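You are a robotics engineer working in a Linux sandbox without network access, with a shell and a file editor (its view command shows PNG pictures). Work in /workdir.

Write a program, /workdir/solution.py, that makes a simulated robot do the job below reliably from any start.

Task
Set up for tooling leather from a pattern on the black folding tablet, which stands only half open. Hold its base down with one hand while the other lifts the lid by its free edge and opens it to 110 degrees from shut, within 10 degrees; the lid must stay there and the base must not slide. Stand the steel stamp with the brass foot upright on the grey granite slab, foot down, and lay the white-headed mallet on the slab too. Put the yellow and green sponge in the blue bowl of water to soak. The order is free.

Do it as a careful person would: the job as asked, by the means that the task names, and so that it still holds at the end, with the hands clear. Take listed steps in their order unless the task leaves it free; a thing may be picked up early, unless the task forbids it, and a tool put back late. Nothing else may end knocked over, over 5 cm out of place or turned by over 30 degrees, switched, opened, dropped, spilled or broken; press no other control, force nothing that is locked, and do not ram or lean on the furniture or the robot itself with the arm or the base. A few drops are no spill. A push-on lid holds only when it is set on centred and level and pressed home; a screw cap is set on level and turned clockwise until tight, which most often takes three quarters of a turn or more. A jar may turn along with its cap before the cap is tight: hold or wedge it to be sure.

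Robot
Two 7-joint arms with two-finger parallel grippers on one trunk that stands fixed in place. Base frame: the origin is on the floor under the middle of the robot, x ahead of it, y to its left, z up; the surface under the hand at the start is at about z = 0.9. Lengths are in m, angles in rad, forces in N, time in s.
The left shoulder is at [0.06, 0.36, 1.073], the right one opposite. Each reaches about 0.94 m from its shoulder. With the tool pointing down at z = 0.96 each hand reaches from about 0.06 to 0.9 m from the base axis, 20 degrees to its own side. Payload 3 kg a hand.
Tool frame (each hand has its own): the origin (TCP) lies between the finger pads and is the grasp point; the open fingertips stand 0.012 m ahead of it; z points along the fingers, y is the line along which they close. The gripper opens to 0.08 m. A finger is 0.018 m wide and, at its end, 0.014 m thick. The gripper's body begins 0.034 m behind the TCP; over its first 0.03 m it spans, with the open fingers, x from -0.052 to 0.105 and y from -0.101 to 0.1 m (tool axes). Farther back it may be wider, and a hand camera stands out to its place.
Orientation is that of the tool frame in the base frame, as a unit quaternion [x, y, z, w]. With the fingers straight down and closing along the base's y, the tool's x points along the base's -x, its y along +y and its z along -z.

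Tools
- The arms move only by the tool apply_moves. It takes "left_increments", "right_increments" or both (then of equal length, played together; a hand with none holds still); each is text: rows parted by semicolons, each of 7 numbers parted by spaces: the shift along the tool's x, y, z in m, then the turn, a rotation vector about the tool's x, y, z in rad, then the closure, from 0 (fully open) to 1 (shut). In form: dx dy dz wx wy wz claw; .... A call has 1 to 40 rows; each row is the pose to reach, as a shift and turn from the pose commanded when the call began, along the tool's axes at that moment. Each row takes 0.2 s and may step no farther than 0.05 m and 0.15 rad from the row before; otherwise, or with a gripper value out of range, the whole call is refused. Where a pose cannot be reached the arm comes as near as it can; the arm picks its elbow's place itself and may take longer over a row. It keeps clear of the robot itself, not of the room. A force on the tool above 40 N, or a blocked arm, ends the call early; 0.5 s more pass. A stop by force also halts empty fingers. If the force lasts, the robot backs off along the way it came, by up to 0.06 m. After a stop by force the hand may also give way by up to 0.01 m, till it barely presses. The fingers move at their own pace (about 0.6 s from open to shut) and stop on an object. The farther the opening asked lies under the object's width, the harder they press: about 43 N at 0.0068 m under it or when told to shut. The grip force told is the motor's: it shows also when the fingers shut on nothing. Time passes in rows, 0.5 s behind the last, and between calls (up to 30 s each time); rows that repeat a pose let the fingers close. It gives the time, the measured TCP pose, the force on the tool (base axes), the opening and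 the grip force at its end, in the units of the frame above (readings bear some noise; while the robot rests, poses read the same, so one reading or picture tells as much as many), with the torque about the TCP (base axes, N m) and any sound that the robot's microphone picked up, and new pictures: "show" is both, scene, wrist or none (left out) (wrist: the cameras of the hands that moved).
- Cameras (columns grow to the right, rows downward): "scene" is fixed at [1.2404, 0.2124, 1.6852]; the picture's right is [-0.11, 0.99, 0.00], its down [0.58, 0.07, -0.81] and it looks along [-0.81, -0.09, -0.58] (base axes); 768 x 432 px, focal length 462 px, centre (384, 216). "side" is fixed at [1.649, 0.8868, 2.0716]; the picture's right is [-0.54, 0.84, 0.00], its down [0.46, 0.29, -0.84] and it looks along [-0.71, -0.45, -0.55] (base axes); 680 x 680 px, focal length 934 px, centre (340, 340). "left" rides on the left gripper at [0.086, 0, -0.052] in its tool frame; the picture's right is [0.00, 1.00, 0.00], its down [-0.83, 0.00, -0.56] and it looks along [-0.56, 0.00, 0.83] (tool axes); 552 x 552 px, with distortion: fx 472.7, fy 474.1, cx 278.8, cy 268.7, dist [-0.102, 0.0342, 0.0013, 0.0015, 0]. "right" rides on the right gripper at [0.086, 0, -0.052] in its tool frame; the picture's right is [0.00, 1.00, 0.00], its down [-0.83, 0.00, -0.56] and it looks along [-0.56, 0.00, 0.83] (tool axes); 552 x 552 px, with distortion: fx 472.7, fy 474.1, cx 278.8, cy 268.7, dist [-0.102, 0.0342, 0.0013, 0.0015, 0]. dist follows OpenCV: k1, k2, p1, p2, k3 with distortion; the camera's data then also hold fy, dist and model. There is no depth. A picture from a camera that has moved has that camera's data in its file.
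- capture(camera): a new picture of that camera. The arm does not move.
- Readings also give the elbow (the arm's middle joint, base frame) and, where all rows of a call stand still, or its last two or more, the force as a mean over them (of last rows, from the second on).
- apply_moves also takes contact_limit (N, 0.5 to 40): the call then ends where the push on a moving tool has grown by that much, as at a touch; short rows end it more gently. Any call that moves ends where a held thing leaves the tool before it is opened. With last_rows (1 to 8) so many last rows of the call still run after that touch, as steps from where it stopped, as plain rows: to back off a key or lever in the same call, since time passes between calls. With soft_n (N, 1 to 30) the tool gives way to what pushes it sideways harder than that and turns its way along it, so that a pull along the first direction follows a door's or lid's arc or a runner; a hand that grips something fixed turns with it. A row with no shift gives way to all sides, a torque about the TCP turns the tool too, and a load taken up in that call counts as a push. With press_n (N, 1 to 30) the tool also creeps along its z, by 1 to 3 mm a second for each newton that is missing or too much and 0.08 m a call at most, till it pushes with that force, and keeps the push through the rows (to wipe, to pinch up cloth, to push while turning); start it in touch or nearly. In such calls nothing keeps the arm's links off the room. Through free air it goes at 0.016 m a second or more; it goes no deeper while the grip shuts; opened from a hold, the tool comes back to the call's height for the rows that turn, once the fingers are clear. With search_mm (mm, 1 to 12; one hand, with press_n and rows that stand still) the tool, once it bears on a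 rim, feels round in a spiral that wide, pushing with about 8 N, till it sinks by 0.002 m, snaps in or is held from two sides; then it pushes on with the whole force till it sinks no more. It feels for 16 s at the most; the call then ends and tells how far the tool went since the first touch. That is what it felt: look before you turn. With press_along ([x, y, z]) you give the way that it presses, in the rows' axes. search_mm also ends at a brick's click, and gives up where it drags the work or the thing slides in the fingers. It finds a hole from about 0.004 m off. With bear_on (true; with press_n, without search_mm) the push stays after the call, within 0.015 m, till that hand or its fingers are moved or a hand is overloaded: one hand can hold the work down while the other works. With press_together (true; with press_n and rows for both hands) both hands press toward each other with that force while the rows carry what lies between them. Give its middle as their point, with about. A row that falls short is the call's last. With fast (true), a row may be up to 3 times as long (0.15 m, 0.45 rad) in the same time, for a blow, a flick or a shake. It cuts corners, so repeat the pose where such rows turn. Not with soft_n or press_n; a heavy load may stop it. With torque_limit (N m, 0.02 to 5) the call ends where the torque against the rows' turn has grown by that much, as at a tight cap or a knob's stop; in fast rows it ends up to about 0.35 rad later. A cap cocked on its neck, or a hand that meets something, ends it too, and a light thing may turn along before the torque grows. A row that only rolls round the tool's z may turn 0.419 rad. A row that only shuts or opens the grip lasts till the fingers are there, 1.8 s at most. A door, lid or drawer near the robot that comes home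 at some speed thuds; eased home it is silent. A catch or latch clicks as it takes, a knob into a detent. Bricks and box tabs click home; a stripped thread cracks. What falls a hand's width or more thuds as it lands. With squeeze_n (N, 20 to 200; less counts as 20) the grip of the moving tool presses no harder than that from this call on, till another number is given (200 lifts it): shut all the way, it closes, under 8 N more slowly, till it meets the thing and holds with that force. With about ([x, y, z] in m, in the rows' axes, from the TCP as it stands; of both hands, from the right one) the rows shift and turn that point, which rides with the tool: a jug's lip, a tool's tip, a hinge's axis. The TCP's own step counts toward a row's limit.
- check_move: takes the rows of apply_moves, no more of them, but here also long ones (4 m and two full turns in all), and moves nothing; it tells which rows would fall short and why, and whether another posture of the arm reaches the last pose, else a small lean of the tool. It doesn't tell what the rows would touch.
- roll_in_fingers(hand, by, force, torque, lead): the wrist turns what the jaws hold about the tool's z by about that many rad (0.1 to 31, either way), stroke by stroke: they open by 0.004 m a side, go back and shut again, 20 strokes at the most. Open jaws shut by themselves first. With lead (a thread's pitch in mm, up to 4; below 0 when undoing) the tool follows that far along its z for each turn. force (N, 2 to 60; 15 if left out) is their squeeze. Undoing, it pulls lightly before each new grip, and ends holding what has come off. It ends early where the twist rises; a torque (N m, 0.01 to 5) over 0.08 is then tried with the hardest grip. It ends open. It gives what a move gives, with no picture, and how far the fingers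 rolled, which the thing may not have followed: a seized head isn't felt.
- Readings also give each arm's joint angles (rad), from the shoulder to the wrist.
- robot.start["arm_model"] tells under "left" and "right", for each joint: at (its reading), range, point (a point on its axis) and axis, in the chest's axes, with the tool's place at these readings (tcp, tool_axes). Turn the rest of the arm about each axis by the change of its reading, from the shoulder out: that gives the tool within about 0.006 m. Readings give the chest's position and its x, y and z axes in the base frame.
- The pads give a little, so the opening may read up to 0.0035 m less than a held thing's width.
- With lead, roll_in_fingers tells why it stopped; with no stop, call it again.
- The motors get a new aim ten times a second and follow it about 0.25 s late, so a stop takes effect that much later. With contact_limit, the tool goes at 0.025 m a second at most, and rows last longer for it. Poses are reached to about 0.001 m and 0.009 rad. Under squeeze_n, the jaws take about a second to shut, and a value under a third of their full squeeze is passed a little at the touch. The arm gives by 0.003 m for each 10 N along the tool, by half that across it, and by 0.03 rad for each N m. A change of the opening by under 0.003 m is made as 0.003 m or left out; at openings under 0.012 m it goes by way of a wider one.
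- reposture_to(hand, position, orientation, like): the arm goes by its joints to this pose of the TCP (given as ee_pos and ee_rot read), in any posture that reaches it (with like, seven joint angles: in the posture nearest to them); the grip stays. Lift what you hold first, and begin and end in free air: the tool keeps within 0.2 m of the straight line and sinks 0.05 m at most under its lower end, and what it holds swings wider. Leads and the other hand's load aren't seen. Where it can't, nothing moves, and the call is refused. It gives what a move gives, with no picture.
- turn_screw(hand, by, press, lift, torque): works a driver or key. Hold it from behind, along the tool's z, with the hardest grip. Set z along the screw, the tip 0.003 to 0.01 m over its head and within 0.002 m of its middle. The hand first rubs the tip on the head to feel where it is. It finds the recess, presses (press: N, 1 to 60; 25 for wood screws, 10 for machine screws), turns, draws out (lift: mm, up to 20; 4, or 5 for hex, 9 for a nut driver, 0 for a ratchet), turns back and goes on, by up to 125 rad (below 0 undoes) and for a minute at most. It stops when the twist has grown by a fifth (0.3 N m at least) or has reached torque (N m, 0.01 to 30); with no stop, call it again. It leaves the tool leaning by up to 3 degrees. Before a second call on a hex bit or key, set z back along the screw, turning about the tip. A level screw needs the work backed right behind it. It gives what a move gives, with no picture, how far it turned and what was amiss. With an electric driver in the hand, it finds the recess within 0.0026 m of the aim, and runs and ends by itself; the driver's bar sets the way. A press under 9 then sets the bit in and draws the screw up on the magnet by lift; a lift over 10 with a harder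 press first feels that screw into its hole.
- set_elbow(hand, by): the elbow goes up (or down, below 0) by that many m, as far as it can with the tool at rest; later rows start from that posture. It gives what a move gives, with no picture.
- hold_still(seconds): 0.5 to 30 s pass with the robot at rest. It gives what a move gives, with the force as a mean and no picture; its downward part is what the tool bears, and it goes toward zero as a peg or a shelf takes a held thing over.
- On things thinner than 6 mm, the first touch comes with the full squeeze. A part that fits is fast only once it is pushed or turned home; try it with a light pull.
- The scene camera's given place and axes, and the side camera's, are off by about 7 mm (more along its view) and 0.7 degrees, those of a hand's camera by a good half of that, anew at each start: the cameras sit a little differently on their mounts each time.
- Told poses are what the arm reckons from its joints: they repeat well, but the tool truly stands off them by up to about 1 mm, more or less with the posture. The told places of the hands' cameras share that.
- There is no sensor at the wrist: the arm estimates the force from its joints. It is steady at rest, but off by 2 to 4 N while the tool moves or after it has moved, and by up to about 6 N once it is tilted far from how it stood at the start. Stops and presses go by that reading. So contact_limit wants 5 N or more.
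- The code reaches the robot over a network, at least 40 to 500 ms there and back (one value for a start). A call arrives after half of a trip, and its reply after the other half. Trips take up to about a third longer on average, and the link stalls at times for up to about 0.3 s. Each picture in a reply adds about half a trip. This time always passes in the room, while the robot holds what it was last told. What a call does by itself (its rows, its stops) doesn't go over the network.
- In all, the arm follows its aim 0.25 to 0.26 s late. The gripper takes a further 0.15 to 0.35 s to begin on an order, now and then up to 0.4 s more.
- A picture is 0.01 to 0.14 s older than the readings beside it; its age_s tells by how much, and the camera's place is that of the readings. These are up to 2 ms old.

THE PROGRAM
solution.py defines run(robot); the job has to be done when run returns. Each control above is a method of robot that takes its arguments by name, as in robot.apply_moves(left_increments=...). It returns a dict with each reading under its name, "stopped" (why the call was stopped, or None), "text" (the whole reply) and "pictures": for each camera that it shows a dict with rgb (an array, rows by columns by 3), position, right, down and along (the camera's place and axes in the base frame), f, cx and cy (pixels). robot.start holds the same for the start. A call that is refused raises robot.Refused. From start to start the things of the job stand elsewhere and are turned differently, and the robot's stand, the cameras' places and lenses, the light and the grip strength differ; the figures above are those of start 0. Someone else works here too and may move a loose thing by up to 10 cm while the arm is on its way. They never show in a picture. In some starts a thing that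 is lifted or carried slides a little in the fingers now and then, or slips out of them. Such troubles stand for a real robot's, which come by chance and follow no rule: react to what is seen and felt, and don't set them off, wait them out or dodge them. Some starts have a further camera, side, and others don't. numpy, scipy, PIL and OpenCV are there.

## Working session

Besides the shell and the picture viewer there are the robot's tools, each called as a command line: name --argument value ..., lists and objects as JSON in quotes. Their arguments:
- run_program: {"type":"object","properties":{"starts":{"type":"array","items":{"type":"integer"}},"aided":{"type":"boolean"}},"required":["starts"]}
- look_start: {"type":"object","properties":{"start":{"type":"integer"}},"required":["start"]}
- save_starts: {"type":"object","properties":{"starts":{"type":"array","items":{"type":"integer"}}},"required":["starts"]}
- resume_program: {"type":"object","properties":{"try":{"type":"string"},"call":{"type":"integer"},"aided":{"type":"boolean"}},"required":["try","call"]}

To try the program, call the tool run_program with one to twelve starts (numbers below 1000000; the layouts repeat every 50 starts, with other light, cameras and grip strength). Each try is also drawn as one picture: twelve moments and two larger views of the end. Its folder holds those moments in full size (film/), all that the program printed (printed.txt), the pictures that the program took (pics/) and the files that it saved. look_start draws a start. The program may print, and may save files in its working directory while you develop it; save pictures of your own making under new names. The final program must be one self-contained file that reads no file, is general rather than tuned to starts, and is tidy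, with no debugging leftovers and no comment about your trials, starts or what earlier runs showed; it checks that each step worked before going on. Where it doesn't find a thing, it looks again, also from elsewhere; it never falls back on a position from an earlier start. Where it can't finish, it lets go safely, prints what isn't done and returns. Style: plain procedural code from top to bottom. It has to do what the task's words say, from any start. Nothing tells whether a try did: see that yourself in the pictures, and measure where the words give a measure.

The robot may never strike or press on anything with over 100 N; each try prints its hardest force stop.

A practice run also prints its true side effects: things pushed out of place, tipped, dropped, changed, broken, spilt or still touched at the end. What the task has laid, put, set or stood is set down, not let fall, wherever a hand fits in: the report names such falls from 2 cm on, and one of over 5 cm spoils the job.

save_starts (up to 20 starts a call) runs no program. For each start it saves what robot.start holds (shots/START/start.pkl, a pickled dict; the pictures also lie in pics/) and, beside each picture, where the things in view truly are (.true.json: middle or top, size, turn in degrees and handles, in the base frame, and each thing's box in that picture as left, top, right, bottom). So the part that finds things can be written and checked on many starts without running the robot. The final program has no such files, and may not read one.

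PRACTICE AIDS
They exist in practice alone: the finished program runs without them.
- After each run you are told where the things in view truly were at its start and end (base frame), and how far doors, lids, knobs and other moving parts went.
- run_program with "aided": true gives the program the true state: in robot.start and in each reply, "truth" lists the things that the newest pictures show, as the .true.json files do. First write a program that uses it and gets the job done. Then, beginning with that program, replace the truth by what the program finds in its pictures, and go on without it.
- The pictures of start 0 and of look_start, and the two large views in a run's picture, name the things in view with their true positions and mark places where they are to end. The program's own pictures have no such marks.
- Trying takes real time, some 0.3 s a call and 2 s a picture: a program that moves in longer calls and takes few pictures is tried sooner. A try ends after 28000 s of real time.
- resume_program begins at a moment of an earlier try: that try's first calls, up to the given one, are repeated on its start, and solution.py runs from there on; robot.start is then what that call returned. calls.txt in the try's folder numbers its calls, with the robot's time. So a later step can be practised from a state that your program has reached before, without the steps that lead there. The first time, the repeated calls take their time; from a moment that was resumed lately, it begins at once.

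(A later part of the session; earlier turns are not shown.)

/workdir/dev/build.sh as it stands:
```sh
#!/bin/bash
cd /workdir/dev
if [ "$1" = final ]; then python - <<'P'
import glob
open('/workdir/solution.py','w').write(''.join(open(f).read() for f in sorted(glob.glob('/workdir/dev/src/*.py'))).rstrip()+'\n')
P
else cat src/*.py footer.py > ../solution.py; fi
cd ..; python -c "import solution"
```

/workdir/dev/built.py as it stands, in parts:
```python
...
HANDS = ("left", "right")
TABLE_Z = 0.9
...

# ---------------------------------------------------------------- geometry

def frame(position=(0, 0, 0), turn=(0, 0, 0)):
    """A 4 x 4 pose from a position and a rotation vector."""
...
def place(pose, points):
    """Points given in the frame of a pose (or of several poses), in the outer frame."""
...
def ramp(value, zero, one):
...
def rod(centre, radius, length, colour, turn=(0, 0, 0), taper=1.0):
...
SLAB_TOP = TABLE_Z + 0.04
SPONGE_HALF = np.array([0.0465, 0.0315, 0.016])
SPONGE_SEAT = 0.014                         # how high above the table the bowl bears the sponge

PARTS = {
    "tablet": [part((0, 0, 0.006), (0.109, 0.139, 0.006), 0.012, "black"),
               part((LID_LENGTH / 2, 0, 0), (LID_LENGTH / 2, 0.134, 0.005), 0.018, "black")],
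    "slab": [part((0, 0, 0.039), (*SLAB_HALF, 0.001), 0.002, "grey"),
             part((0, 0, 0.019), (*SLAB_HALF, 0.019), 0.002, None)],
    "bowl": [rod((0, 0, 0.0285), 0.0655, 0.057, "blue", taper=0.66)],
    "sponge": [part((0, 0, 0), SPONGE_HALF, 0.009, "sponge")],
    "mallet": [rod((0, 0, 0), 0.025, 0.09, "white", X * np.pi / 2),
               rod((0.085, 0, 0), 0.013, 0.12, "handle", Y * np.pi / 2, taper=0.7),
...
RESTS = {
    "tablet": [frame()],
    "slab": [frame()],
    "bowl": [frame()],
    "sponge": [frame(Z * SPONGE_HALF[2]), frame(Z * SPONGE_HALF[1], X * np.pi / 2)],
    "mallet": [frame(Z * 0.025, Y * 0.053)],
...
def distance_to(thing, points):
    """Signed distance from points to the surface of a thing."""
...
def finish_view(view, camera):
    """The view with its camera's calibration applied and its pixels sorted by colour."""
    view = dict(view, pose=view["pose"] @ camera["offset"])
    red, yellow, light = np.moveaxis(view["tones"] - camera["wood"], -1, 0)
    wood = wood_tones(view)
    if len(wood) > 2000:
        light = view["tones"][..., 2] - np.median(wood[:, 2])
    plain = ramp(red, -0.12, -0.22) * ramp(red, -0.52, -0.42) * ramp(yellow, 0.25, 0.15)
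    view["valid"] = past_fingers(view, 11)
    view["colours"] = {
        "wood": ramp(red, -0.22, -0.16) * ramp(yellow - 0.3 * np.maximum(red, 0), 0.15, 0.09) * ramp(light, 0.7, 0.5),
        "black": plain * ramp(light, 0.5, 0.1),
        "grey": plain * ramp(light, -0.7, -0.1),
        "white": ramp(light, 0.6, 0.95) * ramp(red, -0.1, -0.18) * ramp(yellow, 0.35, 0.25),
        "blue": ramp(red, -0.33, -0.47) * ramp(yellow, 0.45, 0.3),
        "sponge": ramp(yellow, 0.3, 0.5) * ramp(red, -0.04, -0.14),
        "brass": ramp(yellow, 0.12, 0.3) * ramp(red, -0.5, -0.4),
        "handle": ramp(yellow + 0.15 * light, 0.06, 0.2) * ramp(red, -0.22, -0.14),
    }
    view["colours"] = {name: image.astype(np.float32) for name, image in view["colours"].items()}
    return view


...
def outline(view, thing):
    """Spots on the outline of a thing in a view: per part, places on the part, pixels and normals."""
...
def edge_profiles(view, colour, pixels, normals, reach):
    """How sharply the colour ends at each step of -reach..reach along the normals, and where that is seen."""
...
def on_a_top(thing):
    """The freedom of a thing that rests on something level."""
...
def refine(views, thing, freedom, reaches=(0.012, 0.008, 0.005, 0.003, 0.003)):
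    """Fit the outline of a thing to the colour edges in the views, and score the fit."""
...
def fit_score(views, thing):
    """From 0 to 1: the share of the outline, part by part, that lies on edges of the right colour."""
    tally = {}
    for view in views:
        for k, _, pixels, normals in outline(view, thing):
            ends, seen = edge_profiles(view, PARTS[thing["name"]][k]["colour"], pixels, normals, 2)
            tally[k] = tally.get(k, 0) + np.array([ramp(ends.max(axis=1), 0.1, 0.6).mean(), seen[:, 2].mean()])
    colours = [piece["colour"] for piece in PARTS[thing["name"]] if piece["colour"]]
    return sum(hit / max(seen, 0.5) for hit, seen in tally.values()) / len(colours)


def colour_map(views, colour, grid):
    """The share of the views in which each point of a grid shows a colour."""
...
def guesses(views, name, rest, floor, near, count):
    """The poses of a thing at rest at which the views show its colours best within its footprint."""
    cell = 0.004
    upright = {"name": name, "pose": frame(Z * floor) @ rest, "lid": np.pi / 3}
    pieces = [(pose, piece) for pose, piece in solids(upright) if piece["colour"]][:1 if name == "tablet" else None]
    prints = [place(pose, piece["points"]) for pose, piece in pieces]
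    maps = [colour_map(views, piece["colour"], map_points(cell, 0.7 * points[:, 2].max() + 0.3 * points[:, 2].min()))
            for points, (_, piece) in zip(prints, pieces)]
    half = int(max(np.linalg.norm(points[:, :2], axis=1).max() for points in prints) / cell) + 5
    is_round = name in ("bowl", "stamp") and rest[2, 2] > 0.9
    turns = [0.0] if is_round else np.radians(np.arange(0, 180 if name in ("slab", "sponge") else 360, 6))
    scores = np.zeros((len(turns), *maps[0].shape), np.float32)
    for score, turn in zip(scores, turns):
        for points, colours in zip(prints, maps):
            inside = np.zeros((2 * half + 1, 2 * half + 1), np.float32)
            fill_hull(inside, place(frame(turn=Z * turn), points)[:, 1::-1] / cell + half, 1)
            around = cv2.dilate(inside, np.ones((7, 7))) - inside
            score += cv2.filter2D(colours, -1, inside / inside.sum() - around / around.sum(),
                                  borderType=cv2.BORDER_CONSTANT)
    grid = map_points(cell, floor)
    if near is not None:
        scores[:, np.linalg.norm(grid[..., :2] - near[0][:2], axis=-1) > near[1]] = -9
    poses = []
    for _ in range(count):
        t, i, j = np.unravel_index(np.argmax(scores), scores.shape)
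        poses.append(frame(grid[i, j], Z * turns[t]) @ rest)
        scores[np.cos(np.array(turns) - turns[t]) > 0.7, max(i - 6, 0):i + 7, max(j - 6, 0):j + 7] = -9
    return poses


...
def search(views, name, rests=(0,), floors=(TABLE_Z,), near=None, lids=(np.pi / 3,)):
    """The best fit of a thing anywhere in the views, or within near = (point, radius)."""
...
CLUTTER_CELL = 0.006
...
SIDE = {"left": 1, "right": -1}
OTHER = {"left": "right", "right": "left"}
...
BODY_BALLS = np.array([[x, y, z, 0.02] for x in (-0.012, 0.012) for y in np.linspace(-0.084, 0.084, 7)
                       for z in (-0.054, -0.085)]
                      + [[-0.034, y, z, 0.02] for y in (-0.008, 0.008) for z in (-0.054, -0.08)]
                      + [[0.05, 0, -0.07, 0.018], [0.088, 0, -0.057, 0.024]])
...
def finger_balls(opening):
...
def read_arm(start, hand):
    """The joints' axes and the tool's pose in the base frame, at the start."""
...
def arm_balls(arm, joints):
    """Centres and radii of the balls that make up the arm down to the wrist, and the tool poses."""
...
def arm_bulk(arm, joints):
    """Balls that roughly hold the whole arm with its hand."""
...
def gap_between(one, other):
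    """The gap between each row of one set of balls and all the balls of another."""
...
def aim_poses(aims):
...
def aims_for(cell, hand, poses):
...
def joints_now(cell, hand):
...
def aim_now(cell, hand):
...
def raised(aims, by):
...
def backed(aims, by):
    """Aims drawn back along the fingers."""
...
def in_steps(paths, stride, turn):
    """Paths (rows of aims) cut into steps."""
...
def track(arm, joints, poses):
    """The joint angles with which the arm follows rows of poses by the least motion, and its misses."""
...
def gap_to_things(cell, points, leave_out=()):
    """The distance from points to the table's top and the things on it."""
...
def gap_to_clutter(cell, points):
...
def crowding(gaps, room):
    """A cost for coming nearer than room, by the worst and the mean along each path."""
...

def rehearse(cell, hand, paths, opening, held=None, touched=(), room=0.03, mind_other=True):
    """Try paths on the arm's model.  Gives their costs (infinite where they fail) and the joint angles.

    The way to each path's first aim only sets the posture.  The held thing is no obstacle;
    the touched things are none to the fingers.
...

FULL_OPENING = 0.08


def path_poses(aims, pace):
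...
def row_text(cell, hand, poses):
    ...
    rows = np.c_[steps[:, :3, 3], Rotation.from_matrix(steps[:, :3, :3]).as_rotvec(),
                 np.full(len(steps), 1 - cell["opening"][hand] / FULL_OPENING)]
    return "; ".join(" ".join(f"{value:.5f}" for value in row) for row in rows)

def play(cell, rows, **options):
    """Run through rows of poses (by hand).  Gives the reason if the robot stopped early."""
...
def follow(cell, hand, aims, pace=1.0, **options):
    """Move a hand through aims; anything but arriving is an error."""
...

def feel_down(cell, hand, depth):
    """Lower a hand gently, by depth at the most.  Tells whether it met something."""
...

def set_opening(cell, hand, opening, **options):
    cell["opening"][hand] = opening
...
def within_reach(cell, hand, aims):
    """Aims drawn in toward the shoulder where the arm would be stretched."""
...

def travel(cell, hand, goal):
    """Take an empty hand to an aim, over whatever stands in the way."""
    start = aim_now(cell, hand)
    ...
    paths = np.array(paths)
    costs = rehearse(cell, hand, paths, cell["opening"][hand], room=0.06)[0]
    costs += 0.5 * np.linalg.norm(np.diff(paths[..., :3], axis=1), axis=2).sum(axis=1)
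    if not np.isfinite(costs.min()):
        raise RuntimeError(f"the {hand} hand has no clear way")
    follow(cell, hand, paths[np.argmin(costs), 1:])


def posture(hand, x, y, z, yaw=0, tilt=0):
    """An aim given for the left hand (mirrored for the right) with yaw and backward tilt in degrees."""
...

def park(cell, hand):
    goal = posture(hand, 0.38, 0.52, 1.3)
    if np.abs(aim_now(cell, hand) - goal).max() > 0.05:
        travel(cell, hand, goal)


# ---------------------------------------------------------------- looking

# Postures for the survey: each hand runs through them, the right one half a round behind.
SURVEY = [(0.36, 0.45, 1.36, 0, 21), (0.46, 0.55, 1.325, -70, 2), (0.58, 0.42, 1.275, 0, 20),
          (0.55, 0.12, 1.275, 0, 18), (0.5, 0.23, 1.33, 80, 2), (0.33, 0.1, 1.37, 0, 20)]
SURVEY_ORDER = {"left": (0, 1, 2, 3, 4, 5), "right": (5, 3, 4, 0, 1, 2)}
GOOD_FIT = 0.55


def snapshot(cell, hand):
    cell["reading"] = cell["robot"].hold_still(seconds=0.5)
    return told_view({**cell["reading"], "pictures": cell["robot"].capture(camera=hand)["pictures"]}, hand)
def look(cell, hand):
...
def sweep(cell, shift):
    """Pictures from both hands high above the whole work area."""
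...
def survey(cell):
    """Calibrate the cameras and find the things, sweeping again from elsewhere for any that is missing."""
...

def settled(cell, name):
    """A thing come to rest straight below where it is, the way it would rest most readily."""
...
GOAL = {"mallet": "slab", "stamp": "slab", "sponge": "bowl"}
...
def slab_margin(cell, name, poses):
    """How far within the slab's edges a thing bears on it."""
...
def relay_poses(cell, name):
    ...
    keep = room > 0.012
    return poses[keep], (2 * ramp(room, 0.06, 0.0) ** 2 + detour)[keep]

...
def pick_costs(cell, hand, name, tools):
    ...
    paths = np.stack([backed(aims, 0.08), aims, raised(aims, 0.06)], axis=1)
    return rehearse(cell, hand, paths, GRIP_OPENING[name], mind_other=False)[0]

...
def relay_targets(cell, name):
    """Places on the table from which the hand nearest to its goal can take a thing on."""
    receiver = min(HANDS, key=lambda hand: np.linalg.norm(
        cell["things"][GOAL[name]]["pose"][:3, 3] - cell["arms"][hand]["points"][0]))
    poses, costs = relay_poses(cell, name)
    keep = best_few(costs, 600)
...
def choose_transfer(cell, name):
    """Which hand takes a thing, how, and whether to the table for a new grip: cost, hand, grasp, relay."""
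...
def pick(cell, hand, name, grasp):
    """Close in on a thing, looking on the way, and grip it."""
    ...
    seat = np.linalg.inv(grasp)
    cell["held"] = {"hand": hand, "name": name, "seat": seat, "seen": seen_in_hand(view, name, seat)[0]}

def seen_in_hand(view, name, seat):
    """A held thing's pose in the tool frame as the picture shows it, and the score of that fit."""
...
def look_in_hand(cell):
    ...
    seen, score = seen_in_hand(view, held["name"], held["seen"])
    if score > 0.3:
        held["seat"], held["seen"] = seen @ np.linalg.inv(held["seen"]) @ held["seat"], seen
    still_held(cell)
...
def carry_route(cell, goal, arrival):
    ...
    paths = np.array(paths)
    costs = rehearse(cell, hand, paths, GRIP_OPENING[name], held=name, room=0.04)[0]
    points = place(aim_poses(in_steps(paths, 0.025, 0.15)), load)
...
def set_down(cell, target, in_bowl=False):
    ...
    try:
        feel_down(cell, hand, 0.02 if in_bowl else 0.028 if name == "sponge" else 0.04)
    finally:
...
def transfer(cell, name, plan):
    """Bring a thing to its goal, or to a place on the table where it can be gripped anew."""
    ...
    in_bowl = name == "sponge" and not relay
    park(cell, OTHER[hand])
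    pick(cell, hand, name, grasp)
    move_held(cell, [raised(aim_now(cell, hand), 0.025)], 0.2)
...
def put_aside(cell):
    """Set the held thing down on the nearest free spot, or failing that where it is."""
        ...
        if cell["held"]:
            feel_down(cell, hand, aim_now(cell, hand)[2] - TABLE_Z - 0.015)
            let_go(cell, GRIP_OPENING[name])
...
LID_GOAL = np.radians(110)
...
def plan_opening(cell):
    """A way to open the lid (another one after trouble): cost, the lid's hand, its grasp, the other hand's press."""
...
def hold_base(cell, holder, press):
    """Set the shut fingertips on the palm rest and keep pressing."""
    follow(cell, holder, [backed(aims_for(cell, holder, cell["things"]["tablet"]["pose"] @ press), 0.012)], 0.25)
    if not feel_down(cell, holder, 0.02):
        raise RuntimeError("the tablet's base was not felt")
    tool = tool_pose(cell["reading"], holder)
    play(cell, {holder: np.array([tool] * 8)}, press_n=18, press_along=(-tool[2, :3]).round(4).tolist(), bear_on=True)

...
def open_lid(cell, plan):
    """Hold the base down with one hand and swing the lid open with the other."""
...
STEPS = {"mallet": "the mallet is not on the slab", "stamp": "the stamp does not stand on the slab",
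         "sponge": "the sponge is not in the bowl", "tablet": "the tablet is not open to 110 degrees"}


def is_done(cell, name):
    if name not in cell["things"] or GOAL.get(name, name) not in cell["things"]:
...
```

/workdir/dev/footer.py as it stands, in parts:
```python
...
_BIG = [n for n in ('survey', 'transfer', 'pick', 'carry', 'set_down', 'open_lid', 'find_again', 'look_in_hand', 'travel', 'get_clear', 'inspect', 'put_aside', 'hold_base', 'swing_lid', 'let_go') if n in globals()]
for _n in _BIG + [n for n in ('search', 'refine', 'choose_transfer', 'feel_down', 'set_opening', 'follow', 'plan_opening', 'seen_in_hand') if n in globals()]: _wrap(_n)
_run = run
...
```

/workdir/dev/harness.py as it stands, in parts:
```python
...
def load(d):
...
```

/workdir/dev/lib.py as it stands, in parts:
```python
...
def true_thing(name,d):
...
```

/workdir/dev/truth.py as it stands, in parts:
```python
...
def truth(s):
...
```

```bash
cd /workdir/dev; cat > ed.py <<'EOF'
def sub(p,*pairs):
    p='/workdir/dev/src/'+p; s=open(p).read()
    for a,b in pairs:
        assert s.count(a)==1,(p,s.count(a),a[:70])
        s=s.replace(a,b)
    open(p,'w').write(s)
def between(p,a,b,new):
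    p='/workdir/dev/src/'+p; s=open(p).read()
    i=s.index(a); j=s.index(b,i) if b else len(s)
    open(p,'w').write(s[:i]+new+s[j:])
EOF
python - <<'EOF'
from ed import *
sub('10_shapes.py',('rod((0, 0, 0), 0.025, 0.09, "white"','rod((0, 0, 0), 0.025, 0.09, "cream"'),("SPONGE_SEAT = 0.014 ","SPONGE_SEAT = 0.017 "))
sub('20_vision.py',
('''        "blue": ramp''','''        "cream": ramp(red, -0.12, -0.19) * ramp(yellow + 0.15 * light, 0.12, 0.19) * ramp(yellow, 0.35, 0.27),
        "soaked": ramp(red, -0.33, -0.25) * ramp(yellow, 0.08, 0.14) * ramp(yellow, 0.5, 0.4),
        "blue": ramp'''),
('''        for k, _, pixels, normals in outline(view, thing):
            ends, seen = edge_profiles(view, PARTS[thing["name"]][k]["colour"], pixels, normals, 2)
            tally[k] = tally.get(k, 0) + np.array([ramp(ends.max(axis=1), 0.1, 0.6).mean(), seen[:, 2].mean()])
    colours = [piece["colour"] for piece in PARTS[thing["name"]] if piece["colour"]]
    return sum(hit / max(seen, 0.5) for hit, seen in tally.values()) / len(colours)
''','''        for k, _, pixels, normals in outline(view, thing):
            colour = PARTS[thing["name"]][k]["colour"]
            ends, seen = edge_profiles(view, colour, pixels, normals, 2)
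            tally[colour] += [ramp(ends.max(axis=1), 0.1, 0.6).mean(), seen[:, 2].mean()]
    return np.mean([hit / max(seen, 0.5) for hit, seen in tally.values()])
'''),
('''part by part, that lies on edges of the right colour."""
    tally = {}''','''colour by colour, that lies on edges of that colour."""
    tally = {piece["colour"]: np.zeros(2) for piece in PARTS[thing["name"]] if piece["colour"]}'''),
('''    if near is not None:
''','''    scores[:, grid[..., 0] > 0.92] = -9
    if near is not None:
'''))
between('40_arm.py','def rehearse',None,'''def keeps(gaps, least, under_way):
    """Whether gaps stay above the least allowed; a path under way need only get no worse than it begins."""
    return gaps.min(axis=1) > (np.minimum(least, gaps[:, 0] - 0.004) if under_way else least)


def rehearse(cell, hand, paths, opening, held=None, touched=(), room=0.03, under_way=False):
    """Try paths on the arm's model.  Gives their costs (infinite where they fail) and the joint angles.

    Paths under way begin where the hand is and mind the other arm; for others, the way to the first
    aim only sets the posture.  The held thing is no obstacle; the touched things are none to the fingers.
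    """
    arm = cell["arms"][hand]
    lead = in_steps(np.stack([np.tile(aim_now(cell, hand), (len(paths), 1)), paths[:, 0]], axis=1), 0.08, 0.3)
    joints = track(arm, np.tile(joints_now(cell, hand), (len(paths), 1)), aim_poses(lead))[0][:, -1]
    trail, misses = track(arm, joints, aim_poses(in_steps(paths, 0.025, 0.15)))
    slack = np.minimum(trail - arm["range"][:, 0], arm["range"][:, 1] - trail).min(axis=2)
    slack = np.minimum(slack, trail[..., 3] - 0.75)
    good = (misses.max(axis=1) < 0.003) & keeps(slack, 0.04, under_way)
    costs = np.where(good, 0.4 * crowding(slack, 0.45), np.inf)
    if not good.any():
        return costs, trail
    joints, shape = trail[good].reshape(-1, 7), (good.sum(), -1)
    links, link_radii, tools = arm_balls(arm, joints)
    body = np.concatenate([links, place(tools, BODY_BALLS[:, :3])], axis=1)
    body_radii = np.r_[link_radii + 0.005, BODY_BALLS[:, 3]]
    fingers = finger_balls(opening)
    tips = place(tools, fingers[:, :3])
    body_gap = (gap_to_things(cell, body, (held,)) - body_radii).min(axis=1).reshape(shape)
    tip_gap = (gap_to_things(cell, tips, (held, *touched)) - fingers[:, 3]).min(axis=1).reshape(shape)
    clutter_gap = np.minimum((gap_to_clutter(cell, body) - body_radii).min(axis=1),
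                             (gap_to_clutter(cell, tips) - fingers[:, 3]).min(axis=1)).reshape(shape)
    costs[good] += crowding(body_gap, room) + crowding(tip_gap, room / 5) + crowding(clutter_gap, room)
    clear = keeps(body_gap, 0.003, under_way) & keeps(tip_gap, 0, under_way)
    if under_way:
        other = arm_bulk(cell["arms"][OTHER[hand]], joints_now(cell, OTHER[hand])[None])
        arm_gap = gap_between(arm_bulk(arm, joints), other).reshape(shape)
        costs[good] += 2 * crowding(arm_gap, 0.09)
        clear &= keeps(arm_gap, 0.025, under_way)
    costs[np.flatnonzero(good)[~clear]] = np.inf
    return costs, trail


''')
for f in ('60_carry.py','70_tablet.py'):
    s=open('src/'+f).read().replace(", mind_other=False","").replace("held=name, room=0.04)","held=name, room=0.04, under_way=True)"); open('src/'+f,'w').write(s)
sub('50_moves.py',('cell["opening"][hand], room=0.06)','cell["opening"][hand], room=0.06, under_way=True)'),
("FULL_OPENING = 0.08\n","FULL_OPENING = 0.08\nPARKED_JOINTS = [0.1, -0.63, -0.35, 2.02, -0.2, 1.71, -0.22]\n"))
between('50_moves.py','def feel_down','def set_opening','''def feel_down(cell, hand, expected, beyond):
    """Lower a hand gently, to beyond under the expected height at the most.  Tells whether it met something.

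    A touch that comes early is tried again, since the force reading is rough.
    """
    for _ in range(4):
        start = aim_now(cell, hand)
        depth = max(start[2] - expected + beyond, 0.002)
        rows = aim_poses(raised(start, -np.linspace(0, depth, int(depth / 0.002) + 2)[1:]))
        touched = play(cell, {hand: rows}, contact_limit=6) is not None
        height = aim_now(cell, hand)[2]
        if not touched or height < expected + 0.003 or height > start[2] - 0.0015:
            break
    return touched


''')
between('50_moves.py','def park','# ----------------','''def park(cell, hand):
    """Take an empty hand high up to its own side, with the elbow in its usual place."""
    goal = posture(hand, 0.38, 0.52, 1.3)
    if np.abs(aim_now(cell, hand) - goal).max() > 0.05:
        travel(cell, hand, goal)
    if np.abs(joints_now(cell, hand) - PARKED_JOINTS).max() > 0.2:
        cell["reading"] = cell["robot"].reposture_to(hand=hand, position=goal[:3].tolist(), orientation=[0, 1, 0, 0],
                                                     like=PARKED_JOINTS)
    cell["opening"][hand] = FULL_OPENING


def nearest_hand(cell, name):
    spot = cell["things"][name]["pose"][:3, 3]
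    return min(HANDS, key=lambda hand: np.linalg.norm(spot - cell["arms"][hand]["points"][0]))


''')
between('50_moves.py','def settled',None,'''def is_over(cell, spot, name):
    return name in cell["things"] and distance_to(cell["things"][name], np.array([*spot[:2], TABLE_Z + 0.01])) < 0


def settled(cell, name):
    """A thing come to rest straight below where it is, the way it would rest most readily."""
    pose = cell["things"][name]["pose"]
    spot = pose[:3, 3]
    floor = SLAB_TOP if is_over(cell, spot, "slab") else TABLE_Z + SPONGE_SEAT * is_over(cell, spot, "bowl")
    rest = max(RESTS[name], key=lambda rest: abs(rest[2, :3] @ pose[2, :3]))
    turn = pose[:3, :3] @ rest[:3, :3].T
    yaw = np.arctan2(turn[1, 0] - turn[0, 1], turn[0, 0] + turn[1, 1])
    return {"name": name, "pose": frame((*spot[:2], floor), Z * yaw) @ rest}


def sponge_soaks(cell, views):
    """Whether the middle of the bowl shows the tan that the sponge takes on in the water."""
    if "bowl" not in cell["things"]:
        return False
    centre = cell["things"]["bowl"]["pose"][:3, 3]
    patch = centre + np.array([[[x, y, 0.055] for x in np.linspace(-0.02, 0.02, 9)] for y in np.linspace(-0.02, 0.02, 9)])
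    if colour_map(views, "soaked", patch).mean() < 0.45:
        return False
    cell["things"]["sponge"] = {"name": "sponge", "pose": frame(centre + SPONGE_SEAT * Z) @ RESTS["sponge"][0], "wet": True}
    return True


def confirm(cell, views, name):
    """Fit a thing anew where it is believed to be.  Tells whether it is there."""
    thing = cell["things"][name]
    if name == "sponge" and is_over(cell, thing["pose"][:3, 3], "bowl") and sponge_soaks(cell, views):
        return True
    fit = refine(views, thing, on_a_top(thing), (0.006, 0.004, 0.002, 0.002))
    if fit["score"] > GOOD_FIT:
        cell["things"][name] = fit
    return fit["score"] > GOOD_FIT


def views_of(cell, hand, point):
    """Pictures of a spot from up to three sides."""
    out = point - cell["arms"][hand]["points"][0]
    views = []
    for yaw in np.arctan2(out[1], out[0]) + np.radians([0, 60, -60, 30, -30]) * SIDE[hand]:
        aim = within_reach(cell, hand, np.array([point[0] - 0.12 * np.cos(yaw), point[1] - 0.12 * np.sin(yaw), 1.25, 0, 0, yaw]))
        if len(views) < 3 and np.isfinite(plan_travel(cell, hand, aim)[0]):
            travel(cell, hand, aim)
            views.append(look(cell, hand))
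    return views


def overview(cell):
    """Pictures of the whole table, from a start with both hands parked."""
    for hand in HANDS:
        park(cell, hand)
    return [finish_view(view, cell["cameras"][view["hand"]]) for view in sweep(cell, (0, 0))]


def find_in(cell, views, name, near=None):
    """Search pictures for a thing in any way that it may have come to rest.  Tells whether it was found."""
    if name == "sponge" and sponge_soaks(cell, views):
        return True
    floors = {"mallet": (SLAB_TOP,), "stamp": (SLAB_TOP,), "sponge": (SLAB_TOP, TABLE_Z + SPONGE_SEAT)}
    lids = np.radians([60, 75, 90, 105, 120]) if name == "tablet" else (None,)
    fit = search(views, name, range(len(RESTS[name])), (TABLE_Z, *floors.get(name, ())), near, lids)
    if fit["score"] > GOOD_FIT:
        cell["things"][name] = fit
    return fit["score"] > GOOD_FIT


def find_again(cell, name, hand):
    """Look for a thing that is not where it was: first around there, then all over the table."""
    spot = cell["things"][name]["pose"][:3, 3]
    views = views_of(cell, hand, spot)
    if not (views and find_in(cell, views, name, (spot, 0.25))) and not find_in(cell, overview(cell), name):
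        raise RuntimeError(f"the {name} is not to be seen")


''')
sub('50_moves.py',('''def travel(cell, hand, goal):
    """Take an empty hand to an aim, over whatever stands in the way."""''','''def plan_travel(cell, hand, goal):
    """The best way for an empty hand to an aim, over whatever stands there: its cost and its aims."""'''),
('''    if not np.isfinite(costs.min()):
        raise RuntimeError(f"the {hand} hand has no clear way")
    follow(cell, hand, paths[np.argmin(costs), 1:])
''','''    return costs.min(), paths[np.argmin(costs), 1:]


def travel(cell, hand, goal):
    cost, aims = plan_travel(cell, hand, goal)
    if not np.isfinite(cost):
        raise RuntimeError(f"the {hand} hand has no clear way")
    follow(cell, hand, aims)
'''))
sub('60_carry.py',
('''    receiver = min(HANDS, key=lambda hand: np.linalg.norm(
        cell["things"][GOAL[name]]["pose"][:3, 3] - cell["arms"][hand]["points"][0]))
''','''    receiver = nearest_hand(cell, GOAL[name])
'''),
("** 2 + detour)[keep]","** 2 + detour + 3 * np.abs(poses[:, 1, 3]))[keep]"),
('''    cell["held"] = {"hand": hand, "name": name, "seat": seat, "seen": seen_in_hand(view, name, seat)[0]}''',
'''    seen, score = seen_in_hand(view, name, seat)
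    cell["held"] = {"hand": hand, "name": name, "seat": seat, "seen": seen, "score": score}'''),
("    if score > 0.3:\n","    if score > 0.6 * held[\"score\"]:\n"),
('feel_down(cell, hand, 0.02 if in_bowl else 0.028 if name == "sponge" else 0.04)','feel_down(cell, hand, aim[2], 0.0 if in_bowl else 0.004 if name == "sponge" else 0.02)'),
('feel_down(cell, hand, aim_now(cell, hand)[2] - TABLE_Z - 0.015)','feel_down(cell, hand, TABLE_Z + 0.015, 0.0)'),
("    park(cell, OTHER[hand])\n    pick(","    pick("))
sub('70_tablet.py',
('''    follow(cell, holder, [backed(aims_for(cell, holder, cell["things"]["tablet"]["pose"] @ press), 0.012)], 0.25)
    if not feel_down(cell, holder, 0.02):''','''    aim = aims_for(cell, holder, cell["things"]["tablet"]["pose"] @ press)
    follow(cell, holder, [raised(aim, 0.012)], 0.25)
    if not feel_down(cell, holder, aim[2], 0.008):'''),("press_n=18","press_n=25"),("    park(cell, hand)\n    cell[\"opening\"]","    cell[\"opening\"]"))
between('80_job.py','def is_done',None,'''def is_known(cell, name):
    return name in cell["things"] and GOAL.get(name, name) in cell["things"]


def is_done(cell, name):
    if not is_known(cell, name) or {name, GOAL.get(name)} & cell["doubts"]:
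        return False
    thing = cell["things"][name]
    pose = thing["pose"]
    if name == "tablet":
        return abs(thing["lid"] - LID_GOAL) < np.radians(5)
    if name == "sponge":
        return thing.get("wet", False)
    return slab_margin(cell, name, pose) > 0.005 and pose[2, 3] > SLAB_TOP - 0.01 and (name == "mallet" or pose[2, 2] > 0.95)


def next_step(cell):
    """The first step still to do that has room enough, or else the least cramped: its name and plan."""
    best = (np.inf, None, None)
    for name in sorted(STEPS, key=lambda name: cell["troubles"][name] // 3):
        if is_known(cell, name) and not is_done(cell, name) and cell["troubles"][name] < MOST_TROUBLES and best[0] > 5:
            cost, *plan = plan_opening(cell) if name == "tablet" else choose_transfer(cell, name)
            best = min(best, (cost, name, plan), key=lambda step: step[0])
    return best[1:]


def get_clear(cell):
    """Set down whatever is held, draw the hands back from what is near them and park them."""
    if cell["held"]:
        put_aside(cell)
    by_height = sorted(HANDS, key=lambda hand: -aim_now(cell, hand)[2])
    for hand in by_height:
        if gap_to_things(cell, aim_now(cell, hand)[:3]) < 0.04:
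            follow(cell, hand, [backed(aim_now(cell, hand), 0.06)], 0.3)
    for hand in by_height:
        park(cell, hand)


def inspect(cell):
    """Look at every thing afresh; any that is not where it was is in doubt."""
    views = overview(cell)
    cell["doubts"] |= {name for name in list(cell["things"]) if not confirm(cell, views, name)}


def run(robot):
    cell = {"robot": robot, "reading": robot.start, "things": {}, "doubts": set(), "held": None,
            "arms": {hand: read_arm(robot.start, hand) for hand in HANDS},
            "opening": dict.fromkeys(HANDS, FULL_OPENING),
            "relays": dict.fromkeys(GOAL, 0), "troubles": dict.fromkeys([*PARTS, None], 0)}
    survey(cell)
    inspected = False
    while cell["things"] and sum(cell["troubles"].values()) + sum(cell["relays"].values()) < 25:
        name = None
        try:
            get_clear(cell)
            doubts = [name for name in PARTS if name in cell["doubts"] and cell["troubles"][name] < MOST_TROUBLES]
            if doubts:
                name = doubts[0]
                find_again(cell, name, nearest_hand(cell, name))
                cell["doubts"].remove(name)
                continue
            name, plan = next_step(cell)
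            if name is None and inspected:
                break
            inspected = name is None
            if name is None:
                inspect(cell)
            elif name == "tablet":
                open_lid(cell, plan)
            else:
                transfer(cell, name, plan)
        except (RuntimeError, robot.Refused) as trouble:
            print(trouble)
            cell["troubles"][name] += 1
            cell["doubts"] |= {name} - {None}
    for name, complaint in STEPS.items():
        if not is_done(cell, name):
            print("Not done:", complaint)
''')
sub('80_job.py',('"the tablet is not open to 110 degrees"}\n','"the tablet is not open to 110 degrees"}\nMOST_TROUBLES = 6\n'))
EOF
sed -i "s/'plan_opening', 'seen_in_hand')/'plan_opening', 'seen_in_hand', 'sponge_soaks')/" footer.py; ./build.sh
cat > t5.py <<'EOF'
# offline planning on all layouts (truth things + shifted clutter of start 0)
from lib import *
import built
T0,C0=pickle.load(open('scene_%d.pkl'%4,'rb')); slab0=true_thing('slab',truth(4))['pose'][:3,3]
def mk(s):
    d=truth(s); st=dict(start(s)); T={n:true_thing(n,d) for n in PARTS}
    sh=np.round((T['slab']['pose'][:3,3]-slab0)[:2]/CLUTTER_CELL).astype(int)
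    C={k:ndimage.shift(v.astype(np.float32),[*sh,0][:v.ndim],order=0,mode='nearest').astype(v.dtype) for k,v in C0.items()}
    cell={"reading":st,"things":T,"clutter":C,"held":None,"doubts":set(),"arms":{h:read_arm(st,h) for h in HANDS},"opening":dict.fromkeys(HANDS,0.08),"relays":dict.fromkeys(GOAL,0),"troubles":dict.fromkeys(PARTS,0)}
    for h in HANDS:
        g=aim_poses(posture(h,0.38,0.52,1.3)); q=track(cell['arms'][h],np.array([PARKED_JOINTS]),np.array([[g,g,g]]))[0][0,-1]
        st[h+'_joint angles']=q.tolist(); st[h+'_ee_pos']=g[:3,3].tolist(); st[h+'_ee_rot']=[0,1,0,0]
    return cell
if __name__=='__main__':
  for s in range(int(sys.argv[1]),int(sys.argv[2])):
    try: cell=mk(s)
    except KeyError as e: print(s,'missing',e); continue
    out=[]
    for n in GOAL:
        c,h,g,r=choose_transfer(cell,n); out.append('%s %.1f%s%s'%(n[:2],c,h[0],'R' if r else ''))
    for n in GOAL: cell['things'].pop(n)
    P=plan_opening(cell)
    print(s,*out,'ta %.1f'%P[0],P[1][0] if len(P)>1 else '',end=' | ',flush=True)
EOF
(python t5.py 0 25 > o1.txt 2>&1 &  python t5.py 25 50 > o2.txt 2>&1; wait); cat o1.txt o2.txt
```

```text
0 ma 0.3r st 0.4l sp 1.2l ta 1.7 r | 1 ma -0.1r st 0.4r sp 1.2r ta 1.1 r | 2 ma 0.3l st 0.4l sp 3.5rR ta 0.9 r | 3 ma 5.3rR st 0.4l sp 3.5rR ta 0.9 r | 4 ma 1.4l st 0.6l sp 0.9l ta 1.7 l | 5 ma 0.0r st 0.4l sp 1.3l ta 1.5 l | 6 ma 0.6r st 0.6r sp 3.7rR ta 1.4 l | 7 ma 0.3r st 0.4r sp 2.5r ta 1.5 l | 8 ma 1.3l st 0.4r sp 3.6rR ta 1.5 l | 9 ma 3.2rR st 0.4l sp 3.4rR ta 1.7 r | 10 ma 2.9r st 0.4l sp 0.6r ta 1.7 l | 11 ma -0.0r st 0.4r sp 3.4rR ta 1.6 r | 12 ma 0.7l st 0.4l sp 0.2r ta 1.7 r | 13 ma 0.6r st 0.4l sp 0.7r ta 1.7 r | 14 ma 3.6rR st 0.6l sp 0.7r ta 1.7 r | 15 ma 5.8rR st 0.6l sp 1.3r ta 1.2 r | 16 ma 0.5l st 0.4l sp 4.0rR ta 2.2 r | 17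 ma 2.7l st 0.6l sp 4.6rR ta 1.6 r | 18 ma 0.1r st 0.4r sp 3.6l ta 1.5 l | 19 ma -0.1l st 0.4l sp 3.3rR ta 0.9 r | 20 ma -0.1l st 0.4l sp 2.3l ta 1.7 r | 21 ma 3.0l st 0.4l sp 3.4rR ta 0.7 r | 22 ma 2.1r st 0.4r sp 0.8r ta 1.2 r | 23 ma 0.5l st 0.4l sp 3.1rR ta 1.7 r | 24 ma 0.3r st 0.6r sp 3.5rR ta 1.9 l | 25 ma 0.3r st 0.4l sp 3.4rR ta 1.7 l | 26 ma 3.3r st 0.4r sp 0.4r ta 1.2 r | 27 ma 2.2r st 1.1l sp 1.0l ta 1.6 r | 28 ma 3.9rR st 0.6l sp 0.9r ta 1.6 r | 29 ma 0.5l st 0.6r sp 0.7r ta 1.7 r | 30 ma 3.3rR st 0.4l sp 3.6rR ta 1.6 r | 31 ma 2.3l st 0.4l sp 3.2rR ta 0.8 r | 32 ma 3.3rR st 0.4l sp 0.5r ta 1.6 r | 33 ma 2.0l st 0.4r sp 3.6rR ta 1.6 r | 34 ma 0.0r st 0.4r sp 3.6rR ta 1.4 r | 35 ma 0.7r st 0.4l sp 3.3rR ta 1.7 r | 36 ma 0.2l st 0.4l sp 3.7rR ta 1.5 r | 37 ma -0.1l st 0.4r sp 0.6r ta 1.4 l | 38 ma 0.0l st 0.6l sp 3.5rR ta 1.6 r | 39 ma 3.1rR st 0.4l sp 3.3rR ta 1.0 r | 40 ma 0.3l st 0.4l sp 2.1l ta 1.4 l | 41 ma 0.3r st 0.4l sp 0.6r ta 0.9 r | 42 ma -0.0r st 0.4l sp 1.7r ta 1.7 r | 43 ma -0.1l st 0.7l sp 3.8rR ta 1.9 r | 44 ma 0.9r st 0.4l sp 4.8rR ta 1.6 r | 45 ma 0.3r st 0.6l sp 0.2r ta 0.9 r | 46 ma 0.7r st 0.4r sp 3.5rR ta 1.5 r | 47 ma 0.2l st 0.4r sp 3.5rR ta 1.5 l | 48 ma -0.1l st 0.5l sp 3.6rR ta 2.4 r | 49 ma -0.1l st 0.6l sp 0.7l ta 1.7 r | 
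```

```bash
cd /workdir/dev; python - <<'EOF'
from ed import *
sub('80_job.py',('''    while cell["things"] and sum(cell["troubles"].values()) + sum(cell["relays"].values()) < 25:
''','''    for _ in range(35 if cell["things"] else 0):
'''))
EOF
./build.sh
```

```text
(no output)
```

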